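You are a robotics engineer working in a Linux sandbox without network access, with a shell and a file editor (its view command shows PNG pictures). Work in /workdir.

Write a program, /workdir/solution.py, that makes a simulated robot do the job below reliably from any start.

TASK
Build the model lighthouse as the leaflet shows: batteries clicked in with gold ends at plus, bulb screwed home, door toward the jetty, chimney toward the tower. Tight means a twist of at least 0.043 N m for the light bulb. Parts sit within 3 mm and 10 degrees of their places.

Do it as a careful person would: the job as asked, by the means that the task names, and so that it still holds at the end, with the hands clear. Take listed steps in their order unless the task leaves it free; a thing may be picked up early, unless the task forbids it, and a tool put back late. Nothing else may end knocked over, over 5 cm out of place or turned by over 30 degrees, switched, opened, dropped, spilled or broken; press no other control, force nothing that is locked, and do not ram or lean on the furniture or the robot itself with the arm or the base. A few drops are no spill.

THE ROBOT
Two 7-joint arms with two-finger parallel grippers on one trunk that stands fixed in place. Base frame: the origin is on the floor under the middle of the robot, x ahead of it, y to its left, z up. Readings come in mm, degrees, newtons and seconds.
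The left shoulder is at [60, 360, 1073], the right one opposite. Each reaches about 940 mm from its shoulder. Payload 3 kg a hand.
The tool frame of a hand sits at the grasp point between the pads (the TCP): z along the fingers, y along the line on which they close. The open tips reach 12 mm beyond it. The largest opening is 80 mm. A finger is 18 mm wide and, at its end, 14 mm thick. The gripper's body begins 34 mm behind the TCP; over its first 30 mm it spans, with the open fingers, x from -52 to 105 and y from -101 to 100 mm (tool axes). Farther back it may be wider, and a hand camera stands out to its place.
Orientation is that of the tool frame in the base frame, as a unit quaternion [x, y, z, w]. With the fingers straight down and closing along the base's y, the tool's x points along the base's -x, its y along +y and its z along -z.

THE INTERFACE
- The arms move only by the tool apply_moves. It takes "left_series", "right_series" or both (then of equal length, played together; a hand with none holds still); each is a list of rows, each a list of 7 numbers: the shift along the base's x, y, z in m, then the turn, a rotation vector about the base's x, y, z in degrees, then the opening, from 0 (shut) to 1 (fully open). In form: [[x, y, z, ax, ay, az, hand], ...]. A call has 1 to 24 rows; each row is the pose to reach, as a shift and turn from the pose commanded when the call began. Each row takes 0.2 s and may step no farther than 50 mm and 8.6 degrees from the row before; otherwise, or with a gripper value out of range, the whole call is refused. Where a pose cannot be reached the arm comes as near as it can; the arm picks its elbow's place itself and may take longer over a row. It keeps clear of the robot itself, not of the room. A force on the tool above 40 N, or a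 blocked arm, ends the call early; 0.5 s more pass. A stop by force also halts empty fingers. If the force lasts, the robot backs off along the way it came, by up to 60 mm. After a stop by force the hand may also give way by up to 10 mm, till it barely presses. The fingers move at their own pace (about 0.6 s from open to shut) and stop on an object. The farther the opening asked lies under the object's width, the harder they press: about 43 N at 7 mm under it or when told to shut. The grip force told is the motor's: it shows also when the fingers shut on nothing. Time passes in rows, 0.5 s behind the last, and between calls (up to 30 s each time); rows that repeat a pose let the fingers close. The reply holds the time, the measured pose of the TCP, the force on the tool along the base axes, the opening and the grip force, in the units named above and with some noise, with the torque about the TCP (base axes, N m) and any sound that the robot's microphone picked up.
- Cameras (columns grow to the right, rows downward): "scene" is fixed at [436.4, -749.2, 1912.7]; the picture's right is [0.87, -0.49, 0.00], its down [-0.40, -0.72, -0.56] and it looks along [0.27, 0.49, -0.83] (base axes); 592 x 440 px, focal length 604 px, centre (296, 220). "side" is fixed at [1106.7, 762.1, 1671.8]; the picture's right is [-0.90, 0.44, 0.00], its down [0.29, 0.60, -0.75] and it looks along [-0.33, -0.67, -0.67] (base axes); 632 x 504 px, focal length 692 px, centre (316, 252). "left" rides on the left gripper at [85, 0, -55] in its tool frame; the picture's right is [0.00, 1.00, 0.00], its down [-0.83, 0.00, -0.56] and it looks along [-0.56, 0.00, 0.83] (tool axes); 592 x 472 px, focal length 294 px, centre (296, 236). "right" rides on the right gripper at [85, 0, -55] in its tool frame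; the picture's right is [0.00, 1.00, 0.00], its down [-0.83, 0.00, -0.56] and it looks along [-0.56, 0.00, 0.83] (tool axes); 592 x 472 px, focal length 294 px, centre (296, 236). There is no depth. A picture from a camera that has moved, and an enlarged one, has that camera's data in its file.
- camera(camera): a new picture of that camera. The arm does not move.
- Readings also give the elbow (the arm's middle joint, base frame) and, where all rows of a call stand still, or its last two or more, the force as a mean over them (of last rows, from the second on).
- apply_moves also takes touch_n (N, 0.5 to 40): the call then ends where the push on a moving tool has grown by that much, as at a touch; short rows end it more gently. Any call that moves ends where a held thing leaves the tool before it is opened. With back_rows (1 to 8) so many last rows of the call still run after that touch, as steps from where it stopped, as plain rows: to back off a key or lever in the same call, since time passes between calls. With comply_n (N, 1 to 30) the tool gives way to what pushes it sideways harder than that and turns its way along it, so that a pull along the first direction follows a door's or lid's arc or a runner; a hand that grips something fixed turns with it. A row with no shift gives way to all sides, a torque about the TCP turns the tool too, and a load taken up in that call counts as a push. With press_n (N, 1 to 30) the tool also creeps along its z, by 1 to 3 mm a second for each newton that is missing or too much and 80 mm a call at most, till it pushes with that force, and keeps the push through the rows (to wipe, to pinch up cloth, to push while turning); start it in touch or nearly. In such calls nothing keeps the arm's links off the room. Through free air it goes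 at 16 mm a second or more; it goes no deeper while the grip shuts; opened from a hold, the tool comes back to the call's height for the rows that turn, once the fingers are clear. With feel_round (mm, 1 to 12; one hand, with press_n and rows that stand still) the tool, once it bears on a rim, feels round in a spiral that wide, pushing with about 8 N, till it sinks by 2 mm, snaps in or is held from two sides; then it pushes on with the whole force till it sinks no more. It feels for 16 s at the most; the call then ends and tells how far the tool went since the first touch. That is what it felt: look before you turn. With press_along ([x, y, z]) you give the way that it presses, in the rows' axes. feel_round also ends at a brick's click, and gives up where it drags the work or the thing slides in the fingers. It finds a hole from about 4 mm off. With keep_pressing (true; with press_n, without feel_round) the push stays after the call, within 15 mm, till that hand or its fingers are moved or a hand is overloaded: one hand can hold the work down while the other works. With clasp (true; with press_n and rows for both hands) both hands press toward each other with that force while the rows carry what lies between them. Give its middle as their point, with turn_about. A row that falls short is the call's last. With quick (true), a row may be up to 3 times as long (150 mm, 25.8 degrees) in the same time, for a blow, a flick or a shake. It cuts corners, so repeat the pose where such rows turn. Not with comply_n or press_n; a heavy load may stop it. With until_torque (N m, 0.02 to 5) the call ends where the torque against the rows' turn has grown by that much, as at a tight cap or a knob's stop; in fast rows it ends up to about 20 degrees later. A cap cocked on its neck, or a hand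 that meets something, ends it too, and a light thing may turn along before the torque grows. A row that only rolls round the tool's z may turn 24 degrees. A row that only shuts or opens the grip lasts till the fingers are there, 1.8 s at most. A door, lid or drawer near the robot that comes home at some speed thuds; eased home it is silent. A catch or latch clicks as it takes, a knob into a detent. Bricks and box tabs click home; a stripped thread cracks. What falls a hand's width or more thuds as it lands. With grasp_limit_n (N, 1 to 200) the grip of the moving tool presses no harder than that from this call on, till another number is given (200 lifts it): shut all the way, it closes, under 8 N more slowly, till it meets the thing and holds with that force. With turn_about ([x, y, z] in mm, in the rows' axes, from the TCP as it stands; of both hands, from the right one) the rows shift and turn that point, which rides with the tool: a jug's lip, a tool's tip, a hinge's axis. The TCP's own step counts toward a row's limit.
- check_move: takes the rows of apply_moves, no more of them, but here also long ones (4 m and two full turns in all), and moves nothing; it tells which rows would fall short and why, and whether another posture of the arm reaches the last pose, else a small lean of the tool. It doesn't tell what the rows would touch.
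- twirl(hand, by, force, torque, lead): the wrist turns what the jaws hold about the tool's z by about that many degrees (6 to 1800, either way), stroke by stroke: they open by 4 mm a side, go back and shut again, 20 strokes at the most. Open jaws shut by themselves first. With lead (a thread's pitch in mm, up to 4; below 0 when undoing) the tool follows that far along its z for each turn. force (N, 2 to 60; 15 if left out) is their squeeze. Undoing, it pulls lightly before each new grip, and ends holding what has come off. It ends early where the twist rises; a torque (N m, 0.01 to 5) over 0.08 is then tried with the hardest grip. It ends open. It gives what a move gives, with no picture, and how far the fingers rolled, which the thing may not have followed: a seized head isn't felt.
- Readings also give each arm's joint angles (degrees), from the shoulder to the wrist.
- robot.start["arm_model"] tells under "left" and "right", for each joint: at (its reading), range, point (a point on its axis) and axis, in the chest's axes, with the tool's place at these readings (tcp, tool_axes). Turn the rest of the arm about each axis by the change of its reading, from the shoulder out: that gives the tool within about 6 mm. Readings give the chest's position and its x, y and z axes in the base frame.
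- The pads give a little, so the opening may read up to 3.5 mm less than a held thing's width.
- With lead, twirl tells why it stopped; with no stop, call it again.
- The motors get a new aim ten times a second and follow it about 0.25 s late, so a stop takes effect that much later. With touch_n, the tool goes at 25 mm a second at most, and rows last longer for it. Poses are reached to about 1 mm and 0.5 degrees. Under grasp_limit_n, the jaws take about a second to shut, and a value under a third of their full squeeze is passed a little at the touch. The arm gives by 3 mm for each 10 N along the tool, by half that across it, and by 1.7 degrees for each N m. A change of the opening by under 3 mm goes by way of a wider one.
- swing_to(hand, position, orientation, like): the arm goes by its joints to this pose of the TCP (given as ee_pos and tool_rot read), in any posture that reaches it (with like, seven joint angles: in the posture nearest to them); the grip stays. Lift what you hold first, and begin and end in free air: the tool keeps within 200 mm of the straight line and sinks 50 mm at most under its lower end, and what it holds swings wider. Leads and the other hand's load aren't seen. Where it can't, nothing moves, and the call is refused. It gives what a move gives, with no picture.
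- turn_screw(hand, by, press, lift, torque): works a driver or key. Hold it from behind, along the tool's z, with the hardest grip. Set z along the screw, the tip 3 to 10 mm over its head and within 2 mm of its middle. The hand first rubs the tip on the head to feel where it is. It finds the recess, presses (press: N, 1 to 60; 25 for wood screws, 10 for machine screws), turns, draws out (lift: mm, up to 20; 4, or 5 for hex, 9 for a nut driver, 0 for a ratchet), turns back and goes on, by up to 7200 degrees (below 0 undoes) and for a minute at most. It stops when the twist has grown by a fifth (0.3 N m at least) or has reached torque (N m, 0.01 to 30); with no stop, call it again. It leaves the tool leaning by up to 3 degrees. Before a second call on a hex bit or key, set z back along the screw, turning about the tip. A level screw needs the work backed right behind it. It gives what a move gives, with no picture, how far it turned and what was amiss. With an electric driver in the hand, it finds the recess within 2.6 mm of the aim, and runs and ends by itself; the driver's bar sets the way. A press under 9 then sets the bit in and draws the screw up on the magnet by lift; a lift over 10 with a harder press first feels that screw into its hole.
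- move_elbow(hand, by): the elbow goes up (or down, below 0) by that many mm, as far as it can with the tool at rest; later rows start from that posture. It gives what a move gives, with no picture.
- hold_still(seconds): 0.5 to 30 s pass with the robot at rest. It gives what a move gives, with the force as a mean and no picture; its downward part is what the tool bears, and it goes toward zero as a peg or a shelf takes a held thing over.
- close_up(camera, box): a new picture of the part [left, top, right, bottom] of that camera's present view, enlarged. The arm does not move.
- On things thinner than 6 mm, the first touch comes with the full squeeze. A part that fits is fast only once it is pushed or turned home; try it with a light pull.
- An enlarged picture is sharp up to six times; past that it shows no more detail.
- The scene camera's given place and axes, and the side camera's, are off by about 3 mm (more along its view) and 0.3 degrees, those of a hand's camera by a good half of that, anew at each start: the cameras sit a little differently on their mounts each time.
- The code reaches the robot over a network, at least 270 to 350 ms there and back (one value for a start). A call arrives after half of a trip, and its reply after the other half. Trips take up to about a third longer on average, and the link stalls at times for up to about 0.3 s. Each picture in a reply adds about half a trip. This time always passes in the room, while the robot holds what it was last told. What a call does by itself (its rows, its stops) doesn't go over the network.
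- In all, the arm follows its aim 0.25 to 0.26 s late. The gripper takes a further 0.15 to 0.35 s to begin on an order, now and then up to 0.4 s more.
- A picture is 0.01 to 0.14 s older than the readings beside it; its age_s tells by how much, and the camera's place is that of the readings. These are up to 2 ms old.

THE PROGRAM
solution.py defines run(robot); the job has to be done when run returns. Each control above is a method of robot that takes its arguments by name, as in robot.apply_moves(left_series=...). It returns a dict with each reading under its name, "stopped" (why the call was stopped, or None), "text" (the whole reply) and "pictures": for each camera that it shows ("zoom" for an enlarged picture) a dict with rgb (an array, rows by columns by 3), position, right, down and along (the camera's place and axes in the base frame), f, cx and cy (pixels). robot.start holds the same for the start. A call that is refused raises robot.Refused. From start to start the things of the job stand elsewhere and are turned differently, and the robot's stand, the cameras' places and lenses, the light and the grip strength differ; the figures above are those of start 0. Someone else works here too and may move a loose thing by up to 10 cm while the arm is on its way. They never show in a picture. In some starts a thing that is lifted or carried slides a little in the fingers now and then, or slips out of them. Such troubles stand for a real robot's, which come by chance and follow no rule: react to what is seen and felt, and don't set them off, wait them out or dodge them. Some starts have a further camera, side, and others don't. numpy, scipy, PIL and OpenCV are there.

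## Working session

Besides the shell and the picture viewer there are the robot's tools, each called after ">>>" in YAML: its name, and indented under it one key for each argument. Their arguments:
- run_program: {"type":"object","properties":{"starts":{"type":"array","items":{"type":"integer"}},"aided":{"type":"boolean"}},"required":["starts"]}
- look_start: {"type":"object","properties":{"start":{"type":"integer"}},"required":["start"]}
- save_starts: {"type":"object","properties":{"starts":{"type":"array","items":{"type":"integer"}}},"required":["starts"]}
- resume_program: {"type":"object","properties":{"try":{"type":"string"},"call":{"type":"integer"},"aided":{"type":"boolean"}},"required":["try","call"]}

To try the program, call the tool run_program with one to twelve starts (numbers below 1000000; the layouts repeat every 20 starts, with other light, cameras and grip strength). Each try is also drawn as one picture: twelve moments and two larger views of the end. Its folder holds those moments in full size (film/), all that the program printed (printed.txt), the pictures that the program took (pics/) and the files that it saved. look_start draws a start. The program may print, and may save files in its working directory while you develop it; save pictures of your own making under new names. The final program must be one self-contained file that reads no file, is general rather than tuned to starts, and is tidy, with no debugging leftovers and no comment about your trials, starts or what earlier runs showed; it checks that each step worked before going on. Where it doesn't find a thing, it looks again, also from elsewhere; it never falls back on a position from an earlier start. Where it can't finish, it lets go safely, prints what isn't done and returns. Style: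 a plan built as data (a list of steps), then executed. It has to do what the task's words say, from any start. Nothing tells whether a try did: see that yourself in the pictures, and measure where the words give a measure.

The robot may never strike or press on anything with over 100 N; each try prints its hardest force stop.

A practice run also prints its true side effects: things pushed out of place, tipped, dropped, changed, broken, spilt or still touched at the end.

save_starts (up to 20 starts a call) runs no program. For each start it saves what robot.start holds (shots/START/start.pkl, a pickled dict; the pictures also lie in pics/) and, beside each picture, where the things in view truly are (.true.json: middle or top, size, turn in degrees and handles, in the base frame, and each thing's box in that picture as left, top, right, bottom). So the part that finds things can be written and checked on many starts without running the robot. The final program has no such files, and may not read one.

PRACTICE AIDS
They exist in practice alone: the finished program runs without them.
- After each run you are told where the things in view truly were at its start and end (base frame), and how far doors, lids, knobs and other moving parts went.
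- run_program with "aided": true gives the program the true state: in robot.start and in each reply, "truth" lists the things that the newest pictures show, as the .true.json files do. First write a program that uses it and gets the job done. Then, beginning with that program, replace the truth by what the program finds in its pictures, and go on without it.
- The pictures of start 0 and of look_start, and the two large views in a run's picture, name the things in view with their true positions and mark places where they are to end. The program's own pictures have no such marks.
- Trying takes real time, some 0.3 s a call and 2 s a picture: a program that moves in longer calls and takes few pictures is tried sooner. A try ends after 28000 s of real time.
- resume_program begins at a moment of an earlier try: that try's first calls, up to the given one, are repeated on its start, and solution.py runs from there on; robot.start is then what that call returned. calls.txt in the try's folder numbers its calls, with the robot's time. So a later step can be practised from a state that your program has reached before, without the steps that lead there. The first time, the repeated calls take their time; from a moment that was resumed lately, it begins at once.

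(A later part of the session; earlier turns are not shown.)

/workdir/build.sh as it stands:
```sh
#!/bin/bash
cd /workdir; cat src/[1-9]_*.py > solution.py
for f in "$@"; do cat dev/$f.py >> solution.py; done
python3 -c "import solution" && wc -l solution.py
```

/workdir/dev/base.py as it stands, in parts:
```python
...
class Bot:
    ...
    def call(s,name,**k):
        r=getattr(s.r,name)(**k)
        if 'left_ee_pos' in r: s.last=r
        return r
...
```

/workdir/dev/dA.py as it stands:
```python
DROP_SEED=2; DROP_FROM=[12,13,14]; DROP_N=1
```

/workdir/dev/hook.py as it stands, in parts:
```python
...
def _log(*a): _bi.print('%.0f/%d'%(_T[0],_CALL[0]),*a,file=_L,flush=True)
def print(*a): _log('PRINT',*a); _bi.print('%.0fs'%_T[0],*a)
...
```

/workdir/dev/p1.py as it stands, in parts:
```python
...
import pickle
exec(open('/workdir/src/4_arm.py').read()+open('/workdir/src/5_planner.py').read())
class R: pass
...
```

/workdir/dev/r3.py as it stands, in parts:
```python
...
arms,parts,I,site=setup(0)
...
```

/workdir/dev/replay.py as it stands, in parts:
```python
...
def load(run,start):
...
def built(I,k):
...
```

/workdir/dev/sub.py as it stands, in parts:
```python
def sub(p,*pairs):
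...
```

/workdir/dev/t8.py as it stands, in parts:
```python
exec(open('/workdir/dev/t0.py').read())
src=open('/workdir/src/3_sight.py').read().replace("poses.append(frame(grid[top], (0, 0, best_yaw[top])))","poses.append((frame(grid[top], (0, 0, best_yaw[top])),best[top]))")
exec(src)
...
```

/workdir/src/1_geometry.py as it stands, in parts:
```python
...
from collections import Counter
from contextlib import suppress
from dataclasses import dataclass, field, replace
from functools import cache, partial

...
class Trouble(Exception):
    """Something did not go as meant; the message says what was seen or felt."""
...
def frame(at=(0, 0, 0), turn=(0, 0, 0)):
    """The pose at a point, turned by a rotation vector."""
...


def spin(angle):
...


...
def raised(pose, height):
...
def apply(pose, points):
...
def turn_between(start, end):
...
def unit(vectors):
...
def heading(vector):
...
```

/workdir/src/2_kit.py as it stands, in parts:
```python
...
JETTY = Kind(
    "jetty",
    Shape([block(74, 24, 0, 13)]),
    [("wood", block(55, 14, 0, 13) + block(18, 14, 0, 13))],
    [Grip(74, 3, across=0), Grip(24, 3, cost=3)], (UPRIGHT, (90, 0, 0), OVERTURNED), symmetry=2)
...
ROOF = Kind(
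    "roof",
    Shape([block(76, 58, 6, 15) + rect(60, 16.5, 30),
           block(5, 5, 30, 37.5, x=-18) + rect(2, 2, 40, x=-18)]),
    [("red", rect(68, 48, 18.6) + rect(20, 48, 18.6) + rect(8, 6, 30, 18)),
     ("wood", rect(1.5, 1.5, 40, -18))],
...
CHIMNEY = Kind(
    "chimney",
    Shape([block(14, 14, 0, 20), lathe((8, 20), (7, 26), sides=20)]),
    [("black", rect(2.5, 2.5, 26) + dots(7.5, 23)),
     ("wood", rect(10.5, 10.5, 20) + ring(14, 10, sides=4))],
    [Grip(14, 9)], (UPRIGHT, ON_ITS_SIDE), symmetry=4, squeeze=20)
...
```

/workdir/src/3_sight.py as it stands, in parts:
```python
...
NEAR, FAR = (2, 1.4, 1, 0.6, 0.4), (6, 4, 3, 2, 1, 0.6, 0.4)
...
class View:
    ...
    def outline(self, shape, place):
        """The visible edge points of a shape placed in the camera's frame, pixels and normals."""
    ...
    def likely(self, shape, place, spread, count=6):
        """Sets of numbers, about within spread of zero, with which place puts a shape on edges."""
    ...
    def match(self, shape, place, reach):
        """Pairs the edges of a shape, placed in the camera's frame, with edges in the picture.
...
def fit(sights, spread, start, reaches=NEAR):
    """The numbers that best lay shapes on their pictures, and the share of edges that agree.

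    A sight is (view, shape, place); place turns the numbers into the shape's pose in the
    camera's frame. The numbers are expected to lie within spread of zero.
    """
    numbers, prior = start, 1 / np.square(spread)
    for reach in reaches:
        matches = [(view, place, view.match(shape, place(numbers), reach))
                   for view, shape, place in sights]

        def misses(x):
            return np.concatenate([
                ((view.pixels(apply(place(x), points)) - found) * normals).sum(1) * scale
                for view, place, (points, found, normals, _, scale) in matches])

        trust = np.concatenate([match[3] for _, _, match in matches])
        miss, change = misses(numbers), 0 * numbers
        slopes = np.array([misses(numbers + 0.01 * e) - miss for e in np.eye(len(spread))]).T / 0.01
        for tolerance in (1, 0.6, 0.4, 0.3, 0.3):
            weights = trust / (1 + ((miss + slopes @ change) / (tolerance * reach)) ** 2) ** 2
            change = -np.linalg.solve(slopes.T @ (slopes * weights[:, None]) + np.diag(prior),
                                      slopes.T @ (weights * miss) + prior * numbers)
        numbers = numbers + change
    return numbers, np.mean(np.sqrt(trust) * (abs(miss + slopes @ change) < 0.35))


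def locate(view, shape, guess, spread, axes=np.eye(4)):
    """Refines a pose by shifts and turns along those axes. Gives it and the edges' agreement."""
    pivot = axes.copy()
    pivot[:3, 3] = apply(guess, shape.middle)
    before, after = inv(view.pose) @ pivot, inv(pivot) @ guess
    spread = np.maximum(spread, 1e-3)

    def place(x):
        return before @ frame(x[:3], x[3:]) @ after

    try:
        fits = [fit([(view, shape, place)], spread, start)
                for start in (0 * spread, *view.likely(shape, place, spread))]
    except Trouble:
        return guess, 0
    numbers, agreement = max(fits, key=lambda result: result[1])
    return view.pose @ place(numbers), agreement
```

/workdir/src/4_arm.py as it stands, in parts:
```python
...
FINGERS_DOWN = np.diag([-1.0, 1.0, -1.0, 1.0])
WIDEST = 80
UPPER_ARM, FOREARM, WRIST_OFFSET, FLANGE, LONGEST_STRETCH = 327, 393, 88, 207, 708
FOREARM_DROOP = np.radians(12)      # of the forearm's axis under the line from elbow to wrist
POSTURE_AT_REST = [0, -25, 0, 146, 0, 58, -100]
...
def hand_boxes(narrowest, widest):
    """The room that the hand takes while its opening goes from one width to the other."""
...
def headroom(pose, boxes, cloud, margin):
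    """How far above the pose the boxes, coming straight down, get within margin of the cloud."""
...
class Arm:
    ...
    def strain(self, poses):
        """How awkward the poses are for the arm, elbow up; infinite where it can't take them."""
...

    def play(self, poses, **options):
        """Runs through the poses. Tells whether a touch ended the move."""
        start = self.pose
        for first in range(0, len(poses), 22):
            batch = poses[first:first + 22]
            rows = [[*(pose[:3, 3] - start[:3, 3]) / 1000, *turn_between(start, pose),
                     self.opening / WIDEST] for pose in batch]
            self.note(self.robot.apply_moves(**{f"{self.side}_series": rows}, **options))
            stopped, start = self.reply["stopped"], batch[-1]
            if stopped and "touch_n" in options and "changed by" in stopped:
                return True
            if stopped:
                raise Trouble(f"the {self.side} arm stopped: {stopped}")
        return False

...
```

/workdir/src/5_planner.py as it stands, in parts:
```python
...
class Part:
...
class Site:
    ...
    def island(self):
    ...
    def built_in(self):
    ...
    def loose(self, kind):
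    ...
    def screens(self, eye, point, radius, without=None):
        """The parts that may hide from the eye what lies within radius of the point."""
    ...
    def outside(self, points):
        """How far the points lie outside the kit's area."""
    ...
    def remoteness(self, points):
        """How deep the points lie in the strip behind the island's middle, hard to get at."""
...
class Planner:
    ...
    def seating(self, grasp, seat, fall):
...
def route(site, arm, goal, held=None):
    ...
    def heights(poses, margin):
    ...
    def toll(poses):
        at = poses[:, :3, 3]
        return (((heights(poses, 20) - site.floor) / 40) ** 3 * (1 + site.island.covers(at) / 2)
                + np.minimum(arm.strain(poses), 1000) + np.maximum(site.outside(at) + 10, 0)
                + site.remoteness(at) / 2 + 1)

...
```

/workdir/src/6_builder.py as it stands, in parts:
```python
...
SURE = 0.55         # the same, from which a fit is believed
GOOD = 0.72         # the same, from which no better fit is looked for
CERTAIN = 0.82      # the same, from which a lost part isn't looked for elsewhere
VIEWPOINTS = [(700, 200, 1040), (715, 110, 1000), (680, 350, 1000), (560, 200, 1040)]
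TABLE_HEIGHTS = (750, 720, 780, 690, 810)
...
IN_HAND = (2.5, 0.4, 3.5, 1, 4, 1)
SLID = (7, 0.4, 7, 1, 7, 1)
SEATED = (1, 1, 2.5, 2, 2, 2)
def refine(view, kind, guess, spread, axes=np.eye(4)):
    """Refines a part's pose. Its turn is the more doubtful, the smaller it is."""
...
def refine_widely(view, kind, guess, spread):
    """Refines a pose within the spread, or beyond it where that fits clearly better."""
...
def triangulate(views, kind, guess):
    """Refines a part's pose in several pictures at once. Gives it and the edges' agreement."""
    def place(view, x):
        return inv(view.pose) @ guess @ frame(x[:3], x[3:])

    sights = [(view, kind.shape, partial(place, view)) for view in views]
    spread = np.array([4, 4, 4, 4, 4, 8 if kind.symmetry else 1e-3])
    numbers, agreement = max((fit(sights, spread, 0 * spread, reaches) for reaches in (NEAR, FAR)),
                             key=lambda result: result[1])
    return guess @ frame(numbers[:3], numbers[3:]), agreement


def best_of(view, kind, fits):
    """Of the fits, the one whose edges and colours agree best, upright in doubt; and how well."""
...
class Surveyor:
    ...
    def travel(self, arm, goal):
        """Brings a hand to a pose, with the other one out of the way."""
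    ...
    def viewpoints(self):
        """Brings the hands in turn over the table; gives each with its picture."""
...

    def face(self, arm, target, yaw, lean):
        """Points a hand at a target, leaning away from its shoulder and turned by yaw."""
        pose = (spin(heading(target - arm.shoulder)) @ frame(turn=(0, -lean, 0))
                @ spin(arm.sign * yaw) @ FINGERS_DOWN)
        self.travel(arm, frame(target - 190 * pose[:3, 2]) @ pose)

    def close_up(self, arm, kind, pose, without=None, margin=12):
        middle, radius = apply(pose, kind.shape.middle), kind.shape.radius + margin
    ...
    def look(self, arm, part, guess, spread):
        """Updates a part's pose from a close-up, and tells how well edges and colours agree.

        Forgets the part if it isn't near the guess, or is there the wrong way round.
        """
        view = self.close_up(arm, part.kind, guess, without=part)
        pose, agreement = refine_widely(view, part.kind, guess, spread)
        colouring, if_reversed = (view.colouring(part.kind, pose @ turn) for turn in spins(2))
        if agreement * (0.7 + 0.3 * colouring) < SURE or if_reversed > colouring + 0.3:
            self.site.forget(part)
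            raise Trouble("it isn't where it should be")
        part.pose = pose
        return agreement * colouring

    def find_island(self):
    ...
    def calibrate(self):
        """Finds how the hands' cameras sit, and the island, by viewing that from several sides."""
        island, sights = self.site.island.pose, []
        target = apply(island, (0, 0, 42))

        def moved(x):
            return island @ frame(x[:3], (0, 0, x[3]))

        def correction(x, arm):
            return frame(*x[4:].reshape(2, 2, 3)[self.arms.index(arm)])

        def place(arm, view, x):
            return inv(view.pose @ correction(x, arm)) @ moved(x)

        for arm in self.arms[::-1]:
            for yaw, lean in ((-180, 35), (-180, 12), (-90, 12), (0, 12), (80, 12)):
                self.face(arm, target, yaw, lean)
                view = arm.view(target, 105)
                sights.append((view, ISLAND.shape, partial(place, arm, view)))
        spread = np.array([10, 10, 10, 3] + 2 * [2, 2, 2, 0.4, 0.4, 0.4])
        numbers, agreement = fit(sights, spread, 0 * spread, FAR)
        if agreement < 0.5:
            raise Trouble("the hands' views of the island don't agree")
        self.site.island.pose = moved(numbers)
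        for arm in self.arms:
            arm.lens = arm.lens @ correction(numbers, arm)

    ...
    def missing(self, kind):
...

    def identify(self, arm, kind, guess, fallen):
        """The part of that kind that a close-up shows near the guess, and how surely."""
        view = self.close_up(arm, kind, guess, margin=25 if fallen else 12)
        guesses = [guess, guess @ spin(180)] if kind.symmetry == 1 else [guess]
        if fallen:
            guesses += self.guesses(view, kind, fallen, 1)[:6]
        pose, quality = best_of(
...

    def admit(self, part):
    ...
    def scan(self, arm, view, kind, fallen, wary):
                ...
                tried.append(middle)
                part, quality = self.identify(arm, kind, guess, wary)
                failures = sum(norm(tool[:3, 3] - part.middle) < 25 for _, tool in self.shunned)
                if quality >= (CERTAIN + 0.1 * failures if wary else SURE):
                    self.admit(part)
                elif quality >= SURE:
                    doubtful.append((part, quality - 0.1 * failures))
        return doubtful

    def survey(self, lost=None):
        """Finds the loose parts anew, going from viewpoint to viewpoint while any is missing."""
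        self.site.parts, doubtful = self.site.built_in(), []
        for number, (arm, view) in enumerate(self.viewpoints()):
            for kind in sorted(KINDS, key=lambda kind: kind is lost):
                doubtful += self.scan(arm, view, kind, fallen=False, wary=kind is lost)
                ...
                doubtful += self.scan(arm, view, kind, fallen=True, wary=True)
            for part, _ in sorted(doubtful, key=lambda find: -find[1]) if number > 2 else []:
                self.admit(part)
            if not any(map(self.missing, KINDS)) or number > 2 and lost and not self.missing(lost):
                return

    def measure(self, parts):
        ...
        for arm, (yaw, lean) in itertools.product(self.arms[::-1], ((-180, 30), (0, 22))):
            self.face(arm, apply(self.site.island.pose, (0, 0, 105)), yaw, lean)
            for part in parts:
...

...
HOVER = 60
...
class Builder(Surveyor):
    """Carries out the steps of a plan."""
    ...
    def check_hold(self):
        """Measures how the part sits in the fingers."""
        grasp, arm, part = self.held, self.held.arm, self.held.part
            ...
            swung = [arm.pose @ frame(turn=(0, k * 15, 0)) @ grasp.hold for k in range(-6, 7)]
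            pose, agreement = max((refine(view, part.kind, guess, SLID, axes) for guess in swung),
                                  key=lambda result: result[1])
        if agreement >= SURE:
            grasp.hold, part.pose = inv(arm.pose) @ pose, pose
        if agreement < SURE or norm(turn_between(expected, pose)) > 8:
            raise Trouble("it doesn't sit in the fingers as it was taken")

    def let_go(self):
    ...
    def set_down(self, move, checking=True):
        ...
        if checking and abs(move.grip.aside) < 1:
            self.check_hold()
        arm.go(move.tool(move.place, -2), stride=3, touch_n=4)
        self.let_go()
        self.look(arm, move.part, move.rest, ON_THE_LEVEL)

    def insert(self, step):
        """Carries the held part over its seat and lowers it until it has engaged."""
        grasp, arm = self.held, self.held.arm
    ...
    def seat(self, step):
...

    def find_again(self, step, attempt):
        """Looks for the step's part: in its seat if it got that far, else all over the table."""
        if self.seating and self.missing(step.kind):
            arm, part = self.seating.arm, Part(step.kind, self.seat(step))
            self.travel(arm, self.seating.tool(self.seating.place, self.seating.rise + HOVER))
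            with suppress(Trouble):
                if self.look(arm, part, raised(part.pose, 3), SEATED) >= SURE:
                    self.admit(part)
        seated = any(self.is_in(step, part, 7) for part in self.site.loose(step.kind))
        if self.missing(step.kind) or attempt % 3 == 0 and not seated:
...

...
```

View /workdir/v/a.png

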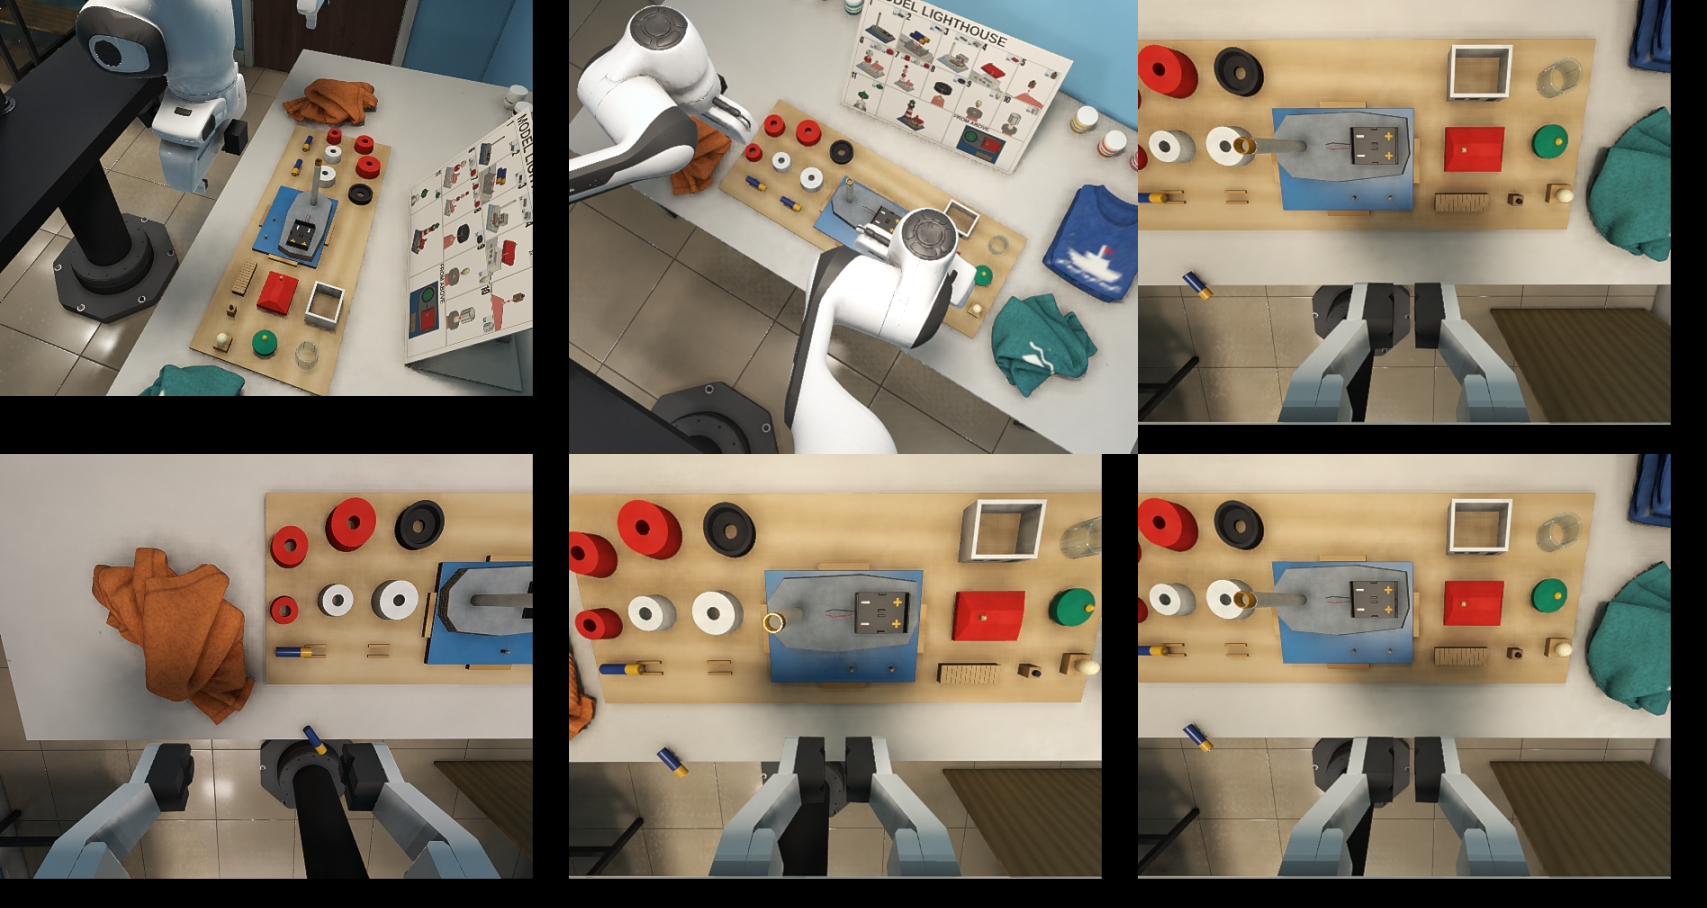

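```bash
cd /workdir; python3 - <<'E'
import sys; sys.path.insert(0,'dev')
from sub import sub
sub('src/1_geometry.py',('from contextlib import suppress\n','from contextlib import suppress\nfrom copy import copy\n'))
sub('src/3_sight.py',
('''        matches = [(view, place, view.match(shape, place(numbers), reach))
                   for view, shape, place in sights]
''','''        matches = []
        for view, shape, place in sights:
            with suppress(Trouble):
                matches.append((view, place, view.match(shape, place(numbers), reach)))
        if not matches:
            return start, 0
'''),
('''    try:
        fits = [fit([(view, shape, place)], spread, start)
                for start in (0 * spread, *view.likely(shape, place, spread))]
    except Trouble:
        return guess, 0
    numbers, agreement = max(fits, key=lambda result: result[1])
''','''    starts = [0 * spread]
    with suppress(Trouble):
        starts += view.likely(shape, place, spread)
    numbers, agreement = best_fit(fit([(view, shape, place)], spread, start) for start in starts)
'''),
('''def locate(view''','''def best_fit(fits):
    return max(fits, key=lambda result: result[1])


def locate(view'''))
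sub('src/4_arm.py',
('''    def play(self, poses''','''    def facing(self, target, yaw, lean):
        """The pose that points the hand at a target, leaning away from the shoulder."""
        pose = (spin(heading(target - self.shoulder)) @ frame(turn=(0, -lean, 0))
                @ spin(self.sign * yaw) @ FINGERS_DOWN)
        return frame(target - VIEWING_DISTANCE * pose[:3, 2]) @ pose

    def play(self, poses'''),
('WIDEST = 80\n','WIDEST = 80\nVIEWING_DISTANCE = 190\n'))
sub('src/6_builder.py',
('CERTAIN = 0.82      # the same, from which a lost part isn\'t looked for elsewhere\n',''),
('SLID = (7, 0.4, 7, 1, 7, 1)','SLID = (7, 1, 7, 5, 7, 5)'),
('''    numbers, agreement = max((fit(sights, spread, 0 * spread, reaches) for reaches in (NEAR, FAR)),
                             key=lambda result: result[1])
''','''    numbers, agreement = best_fit(fit(sights, spread, 0 * spread, reach) for reach in (NEAR, FAR))
'''),
('''    def face(self, arm, target, yaw, lean):
        """Points a hand at a target, leaning away from its shoulder and turned by yaw."""
        pose = (spin(heading(target - arm.shoulder)) @ frame(turn=(0, -lean, 0))
                @ spin(arm.sign * yaw) @ FINGERS_DOWN)
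        self.travel(arm, frame(target - 190 * pose[:3, 2]) @ pose)

''',''),
('self.face(arm, target, yaw, lean)','self.travel(arm, arm.facing(target, yaw, lean))'),
('self.face(arm, apply(self.site.island.pose, (0, 0, 105)), yaw, lean)','self.travel(arm, arm.facing(apply(self.site.island.pose, (0, 0, 105)), yaw, lean))'),
('''        """Updates a part's pose from a close-up, and tells how well edges and colours agree.

        Forgets the part if it isn't near the guess, or is there the wrong way round.
        """
''','''        """Updates a part's pose. Forgets it if it isn't near the guess, the right way round."""
'''),
('''        part.pose = pose
        return agreement * colouring
''','''        part.pose = pose
'''),
('''    def identify(self, arm, kind, guess, fallen):
        """The part of that kind that a close-up shows near the guess, and how surely."""
        view = self.close_up(arm, kind, guess, margin=25 if fallen else 12)
''','''    def identify(self, view, kind, guess, fallen):
        """The part of that kind that a close-up shows near the guess, and how surely."""
'''),
('''                part, quality = self.identify(arm, kind, guess, wary)
                failures = sum(norm(tool[:3, 3] - part.middle) < 25 for _, tool in self.shunned)
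                if quality >= (CERTAIN + 0.1 * failures if wary else SURE):
                    self.admit(part)
                elif quality >= SURE:
                    doubtful.append((part, quality - 0.1 * failures))
        return doubtful
''','''                close = self.close_up(arm, kind, guess, margin=25 if wary else 12)
                part, quality = self.identify(close, kind, guess, wary)
                if quality >= SURE and wary:
                    doubtful.append((quality, part, close))
                elif quality >= SURE:
                    self.admit(part)
        return doubtful

    def vantages(self, part, first):
        """Poses of the hands, rated by what they show of a part from a side not yet seen."""
        cloud, boxes, shape = self.site.cloud(), hand_boxes(0, WIDEST), part.kind.shape
        for arm, yaw, lean in itertools.product(self.arms, range(-180, 90, 45), (15, 30, 45)):
            tool, view = arm.facing(part.middle, yaw, lean), copy(arm.whole_view)
            view.pose = tool @ arm.lens
            view.screens = self.site.screens(view.pose[:3, 3], part.middle, shape.radius)
            parallax = norm(np.subtract(*(unit(v.pose[:3, 3] - part.middle) for v in (view, first))))
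            if arm.strain(tool[None])[0] < 3 and headroom(tool, boxes, cloud, 20) <= 0:
                with suppress(Trouble):
                    points = view.outline(shape, inv(view.pose) @ part.pose)[0]
                    yield len(points) * min(parallax, 0.45), arm, tool

    def confirm(self, part, first):
        """Views a doubtful find from another side, and admits it if one pose fits both views."""
        kind, vantages = part.kind, list(self.vantages(part, first))
        if not vantages:
            return
        _, arm, tool = max(vantages, key=lambda vantage: vantage[0])
        self.travel(arm, tool)
        views = first, self.close_up(arm, kind, part.pose, margin=25)
        rivals = part, self.identify(views[1], kind, part.pose, fallen=True)[0]
        fits = [triangulate(views, kind, rival.pose) for rival in rivals
                if norm(rival.middle - part.middle) < 20]
        part.pose, quality = best_fit(best_of(view, kind, fits) for view in views)
        if quality >= SURE:
            self.admit(part)
'''),
('''        self.site.parts, doubtful = self.site.built_in(), []
        for number, (arm, view) in enumerate(self.viewpoints()):
''','''        self.site.parts = self.site.built_in()
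        for number, (arm, view) in enumerate(self.viewpoints()):
            doubtful = []
'''),
('''            for part, _ in sorted(doubtful, key=lambda find: -find[1]) if number > 2 else []:
                self.admit(part)
''','''            for _, part, close in sorted(doubtful, key=lambda find: -find[0]):
                if self.missing(part.kind):
                    self.confirm(part, close)
'''),
('''        """Measures how the part sits in the fingers."""''','''        """Measures how the part sits in the fingers. Tells whether it could be made out."""'''),
('''            pose, agreement = max((refine(view, part.kind, guess, SLID, axes) for guess in swung),
                                  key=lambda result: result[1])
        if agreement >= SURE:
            grasp.hold, part.pose = inv(arm.pose) @ pose, pose
        if agreement < SURE or norm(turn_between(expected, pose)) > 8:
            raise Trouble("it doesn't sit in the fingers as it was taken")
''','''            pose, agreement = best_fit(refine(view, part.kind, at, SLID, axes) for at in swung)
        if agreement >= SURE:
            grasp.hold, part.pose = inv(arm.pose) @ pose, pose
            if norm(turn_between(expected, pose)) > 8:
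                raise Trouble("it has swung in the fingers")
        return agreement >= SURE
'''),
('''            self.check_hold()
            goal =''','''            if not self.check_hold():
                raise Trouble("it doesn't sit in the fingers as it was taken")
            goal ='''),
('''            arm, part = self.seating.arm, Part(step.kind, self.seat(step))
            self.travel(arm, self.seating.tool(self.seating.place, self.seating.rise + HOVER))
            with suppress(Trouble):
                if self.look(arm, part, raised(part.pose, 3), SEATED) >= SURE:
                    self.admit(part)
''','''            self.return_to_seat()
            guess = raised(self.seat(step), 3)
            view = self.close_up(self.seating.arm, step.kind, guess)
            fits = [refine_widely(view, step.kind, guess, SEATED)]
            pose, quality = best_of(view, step.kind, fits)
            if quality >= SURE:
                self.confirm(Part(step.kind, pose), view)
'''),
('''    def find_again(self''','''    def return_to_seat(self):
        grasp = self.seating
        self.travel(grasp.arm, grasp.tool(grasp.place, grasp.rise + HOVER))

    def find_again(self'''),
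('''            self.let_go()
        self.look(self.seating.arm, part, self.seat(step), SEATED)
''','''            self.let_go()
        else:
            self.return_to_seat()
        self.look(self.seating.arm, part, self.seat(step), SEATED)
'''))
sub('src/5_planner.py',
('''np.maximum(site.outside(at) + 10, 0)
                + site.remoteness(at) / 2 + 1)''','''np.maximum(site.outside(at) + 25, 0)
                + site.remoteness(at) * 0.7 + 1)'''),
('heights(poses, 20) - site.floor','heights(poses, 14) - site.floor'))
E
./build.sh; cd dev; OMP_NUM_THREADS=1 timeout 550 python3 r3.py | tail -4
```

```text
1802 solution.py
gallery l w54/3 c2.1 y-120>-190 t22>22 ro0>0 r0 seat 5.3s 24
bulb r w18/15 c6.4 y-60>70 t-0>-0 ro0>0 r0 seat 7.5s 36
lantern r w38/15 c2.3 y130>130 t15>15 ro0>0 r0 seat 8.8s 38
dome r w44/6 c2.8 y50>160 t8>8 ro0>0 r0 seat 7.7s 32
```

View /workdir/v/a.png

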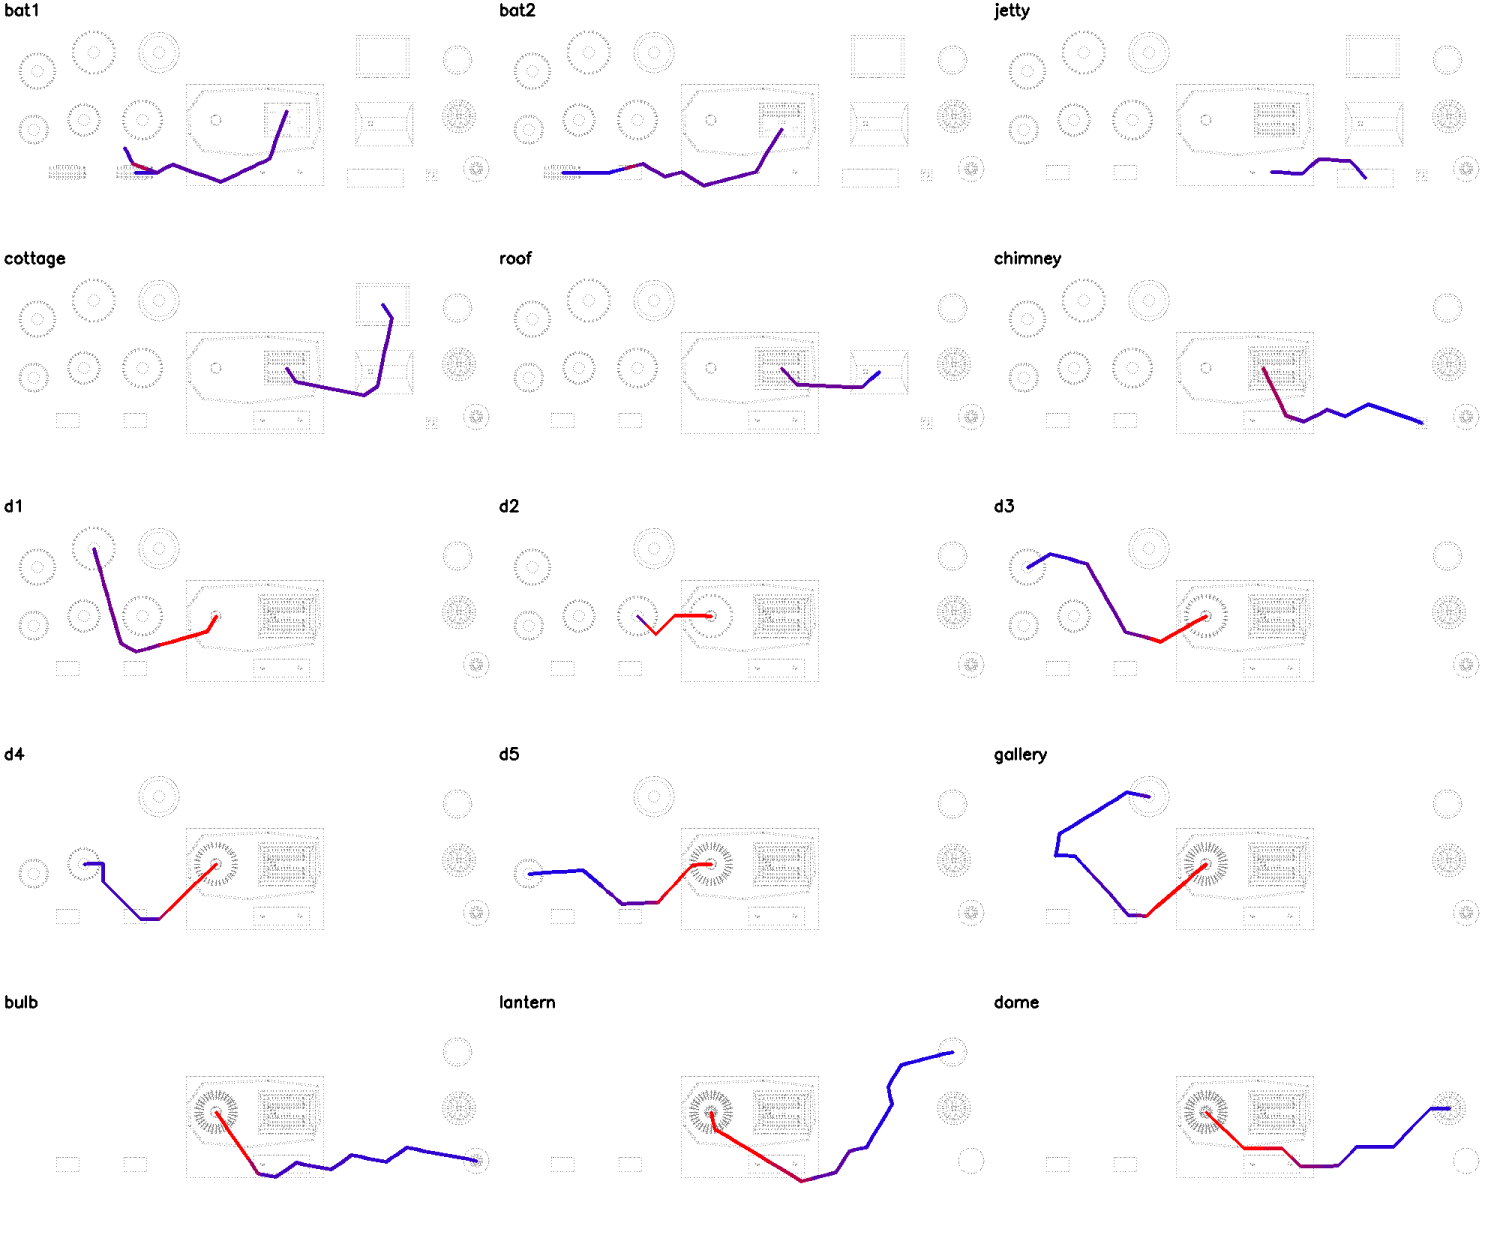

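```bash
cd /workdir; cat > dev/knock.py <<'E'


# ======== development: fakes a fault, to practise the inspection
_K=[0]; _MODE=[None]
def _mode(self):
    if _MODE[0] is None:
        _MODE[0]=int(abs(self.arms[0].robot.start['left_ee_pos'][0])*10+KNOCK_SEED)%3; _log('KNOCK',_MODE[0])
    return _MODE[0]
_bld=Builder.build
def _build(self,step):
    if step.kind is CHIMNEY and _mode(self)==1 and not _K[0]:
        part=self.site.loose(CHIMNEY)[0]; self.site.stands.append((replace(CHIMNEY,stand=CHIMNEY.shape),part.pose)); part.pose,part.built_in,self.built[step]=self.seat(step),True,part
        return
    _bld(self,step)
Builder.build=_build
_meas=Builder.measure
def _measure(self,parts):
    found=_meas(self,parts); m=_mode(self)
    if not _K[0] and m!=1:
        for p in found:
            if p.kind is (ROOF if m==0 else JETTY): found[p]=(raised(found[p][0],2.6),found[p][1])
    _K[0]=1
    return found
Builder.measure=_measure
KNOCK_SEED=0
E
python3 - <<'E'
import pickle
for s in range(20):
    try: print(s,int(abs(pickle.load(open(f'/workdir/shots/{s}/start.pkl','rb'))['left_ee_pos'][0])*10)%3,end='; ')
    except Exception as e: pass
E
echo 'DROP_SEED=3; DROP_FROM=[13]; DROP_N=1' > dev/dA.py; ./build.sh hook drop dA knock
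```

```text
0 1; 1 2; 2 1; 3 0; 4 1; 5 0; 6 0; 7 0; 8 2; 9 0; 10 0; 11 1; 12 0; 13 1; 14 0; 15 2; 16 1; 17 0; 18 0; 19 0; 1921 solution.py
```

>>> run_program:
  starts: [1,2,5]
  aided: true

```text
start 1: the program ran to its end; ended at 1681 s after 729 calls; force stops 0; side effects: none; picture: runs/031_start1/film.png
truly, at the start (base frame, mm): cottage middle [845.0, -290.0, 764.0], turned -90.0 degrees; cottage roof middle [755.0, -292.0, 768.0], turned -90.0 degrees; chimney middle [687.0, -355.0, 761.0], turned -90.0 degrees; jetty middle [683.0, -280.0, 754.0], turned -90.0 degrees; widest tower drum middle [850.0, 95.0, 760.0], turned -90.0 degrees; wide tower drum middle [760.0, 30.0, 760.0], turned -90.0 degrees; middling tower drum middle [825.0, 170.0, 760.0], turned -90.0 degrees; narrow tower drum middle [760.0, 108.0, 760.0], turned -90.0 degrees; narrowest tower drum middle [747.0, 175.0, 760.0], turned -90.0 degrees; gallery middle [850.0, 8.0, 755.0], turned -90.0 degrees; lantern middle [840.0, -390.0, 765.0], turned -90.0 degrees; lantern dome middle [765.0, -392.0, 766.0], turned -90.0 degrees; battery middle [690.0, 130.0, 756.0], turned -90.0 degrees; battery middle [690.0, 40.0, 756.0], turned -90.0 degrees; light bulb middle [695.0, -415.0, 766.0], turned -90.0 degrees; orange t-shirt middle [717.0, 315.0, 765.0]
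truly, at the end (base frame, mm): cottage middle [759.0, -162.0, 788.0], turned -91.0 degrees; cottage roof middle [760.0, -163.0, 818.0], turned -91.0 degrees; chimney middle [761.0, -145.0, 841.0], turned -92.0 degrees; jetty middle [691.0, -154.0, 763.0], turned -90.0 degrees; widest tower drum middle [761.0, -69.0, 784.0], turned -71.0 degrees; wide tower drum middle [761.0, -69.0, 808.0], turned -82.0 degrees; middling tower drum middle [761.0, -68.0, 832.0], turned -132.0 degrees; narrow tower drum middle [761.0, -68.0, 856.0], turned -164.0 degrees; narrowest tower drum middle [761.0, -68.0, 879.0], turned 81.0 degrees; gallery middle [761.0, -68.0, 899.0], turned -159.0 degrees; lantern middle [760.0, -68.0, 916.0], turned 49.0 degrees; lantern dome middle [760.0, -68.0, 945.0], turned 19.0 degrees; battery middle [771.0, -163.0, 782.0], turned -93.0 degrees; battery middle [748.0, -162.0, 782.0], turned -92.0 degrees; light bulb middle [761.0, -68.0, 909.0], turned 52.0 degrees; teal t-shirt middle [698.0, -555.0, 762.0]
954s lantern, attempt 1: dropped on purpose
1268s jetty: it has shifted in its seat
1388s cottage: it has shifted in its seat
1680s The lighthouse is built.

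start 2: the program ran to its end; ended at 1994 s after 739 calls; force stops 0; side effects: none; picture: runs/031_start2/film.png
truly, at the start (base frame, mm): cottage middle [845.0, -290.0, 764.0], turned -90.0 degrees; cottage roof middle [755.0, -292.0, 768.0], turned -90.0 degrees; chimney middle [687.0, -355.0, 761.0], turned -90.0 degrees; jetty middle [683.0, -280.0, 754.0], turned -90.0 degrees; widest tower drum middle [850.0, 95.0, 760.0], turned -90.0 degrees; wide tower drum middle [760.0, 30.0, 760.0], turned -90.0 degrees; middling tower drum middle [825.0, 170.0, 760.0], turned -90.0 degrees; narrow tower drum middle [760.0, 108.0, 760.0], turned -90.0 degrees; narrowest tower drum middle [747.0, 175.0, 760.0], turned -90.0 degrees; gallery middle [850.0, 8.0, 755.0], turned -90.0 degrees; lantern middle [840.0, -390.0, 765.0], turned -90.0 degrees; lantern dome middle [765.0, -392.0, 766.0], turned -90.0 degrees; battery middle [690.0, 130.0, 756.0], turned -90.0 degrees; battery middle [690.0, 40.0, 756.0], turned -90.0 degrees; light bulb middle [695.0, -415.0, 766.0], turned -90.0 degrees; orange t-shirt middle [717.0, 315.0, 765.0]
truly, at the end (base frame, mm): cottage middle [760.0, -162.0, 788.0], turned -90.0 degrees; cottage roof middle [759.0, -163.0, 818.0], turned -90.0 degrees; chimney middle [760.0, -145.0, 841.0], turned -90.0 degrees; jetty middle [690.0, -156.0, 763.0], turned -90.0 degrees; widest tower drum middle [759.0, -68.0, 784.0], turned -76.0 degrees; wide tower drum middle [759.0, -69.0, 808.0], turned -80.0 degrees; middling tower drum middle [760.0, -69.0, 832.0], turned -141.0 degrees; narrow tower drum middle [760.0, -69.0, 856.0], turned -171.0 degrees; narrowest tower drum middle [760.0, -69.0, 879.0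], turned 159.0 degrees; gallery middle [760.0, -69.0, 899.0], turned -86.0 degrees; lantern middle [760.0, -68.0, 916.0], turned -85.0 degrees; lantern dome middle [759.0, -68.0, 945.0], turned 10.0 degrees; battery middle [748.0, -163.0, 782.0], turned -90.0 degrees; battery middle [772.0, -163.0, 782.0], turned -91.0 degrees; light bulb middle [760.0, -69.0, 909.0], turned 40.0 degrees; teal t-shirt middle [698.0, -555.0, 762.0]
392s cottage, attempt 1: it isn't where it should be
650s roof, attempt 1: the right arm stays 97 mm short of its aim
1199s lantern, attempt 1: dropped on purpose
1376s lantern, attempt 2: the fingers met something on their way down
1712s chimney: it isn't in its seat any more
1767s chimney, attempt 1: no hand can take it from where it lies to its seat
1994s The lighthouse is built.

start 5: the program ran to its end; ended at 1600 s after 649 calls; force stops 0; side effects: none; picture: runs/031_start5/film.png
truly, at the start (base frame, mm): cottage middle [845.0, -290.0, 764.0], turned -90.0 degrees; cottage roof middle [755.0, -292.0, 768.0], turned -90.0 degrees; chimney middle [687.0, -355.0, 761.0], turned -90.0 degrees; jetty middle [683.0, -280.0, 754.0], turned -90.0 degrees; widest tower drum middle [850.0, 95.0, 760.0], turned -90.0 degrees; wide tower drum middle [760.0, 30.0, 760.0], turned -90.0 degrees; middling tower drum middle [825.0, 170.0, 760.0], turned -90.0 degrees; narrow tower drum middle [760.0, 108.0, 760.0], turned -90.0 degrees; narrowest tower drum middle [747.0, 175.0, 760.0], turned -90.0 degrees; gallery middle [850.0, 8.0, 755.0], turned -90.0 degrees; lantern middle [840.0, -390.0, 765.0], turned -90.0 degrees; lantern dome middle [765.0, -392.0, 766.0], turned -90.0 degrees; battery middle [690.0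, 130.0, 756.0], turned -90.0 degrees; battery middle [690.0, 40.0, 756.0], turned -90.0 degrees; light bulb middle [695.0, -415.0, 766.0], turned -90.0 degrees; model island middle [740.0, -120.0, 825.0], turned -90.0 degrees
truly, at the end (base frame, mm): cottage middle [760.0, -162.0, 788.0], turned -90.0 degrees; cottage roof middle [760.0, -162.0, 818.0], turned -91.0 degrees; chimney middle [760.0, -144.0, 841.0], turned -90.0 degrees; jetty middle [691.0, -155.0, 763.0], turned -90.0 degrees; widest tower drum middle [760.0, -68.0, 784.0], turned -77.0 degrees; wide tower drum middle [760.0, -68.0, 808.0], turned -70.0 degrees; middling tower drum middle [760.0, -68.0, 832.0], turned -141.0 degrees; narrow tower drum middle [760.0, -68.0, 856.0], turned -161.0 degrees; narrowest tower drum middle [760.0, -68.0, 879.0], turned 159.0 degrees; gallery middle [760.0, -68.0, 899.0], turned -65.0 degrees; lantern middle [760.0, -68.0, 916.0], turned -135.0 degrees; lantern dome middle [759.0, -68.0, 945.0], turned 10.0 degrees; battery middle [747.0, -162.0, 782.0], turned -90.0 degrees; battery middle [771.0, -162.0, 782.0], turned -90.0 degrees; light bulb middle [760.0, -68.0, 909.0], turned 43.0 degrees; teal t-shirt middle [698.0, -555.0, 762.0]
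434s cottage, attempt 1: it doesn't sit right in its seat
474s roof, attempt 1: it isn't where it should be
1085s lantern, attempt 1: dropped on purpose
1385s roof: it has shifted in its seat
1600s The lighthouse is built.
```

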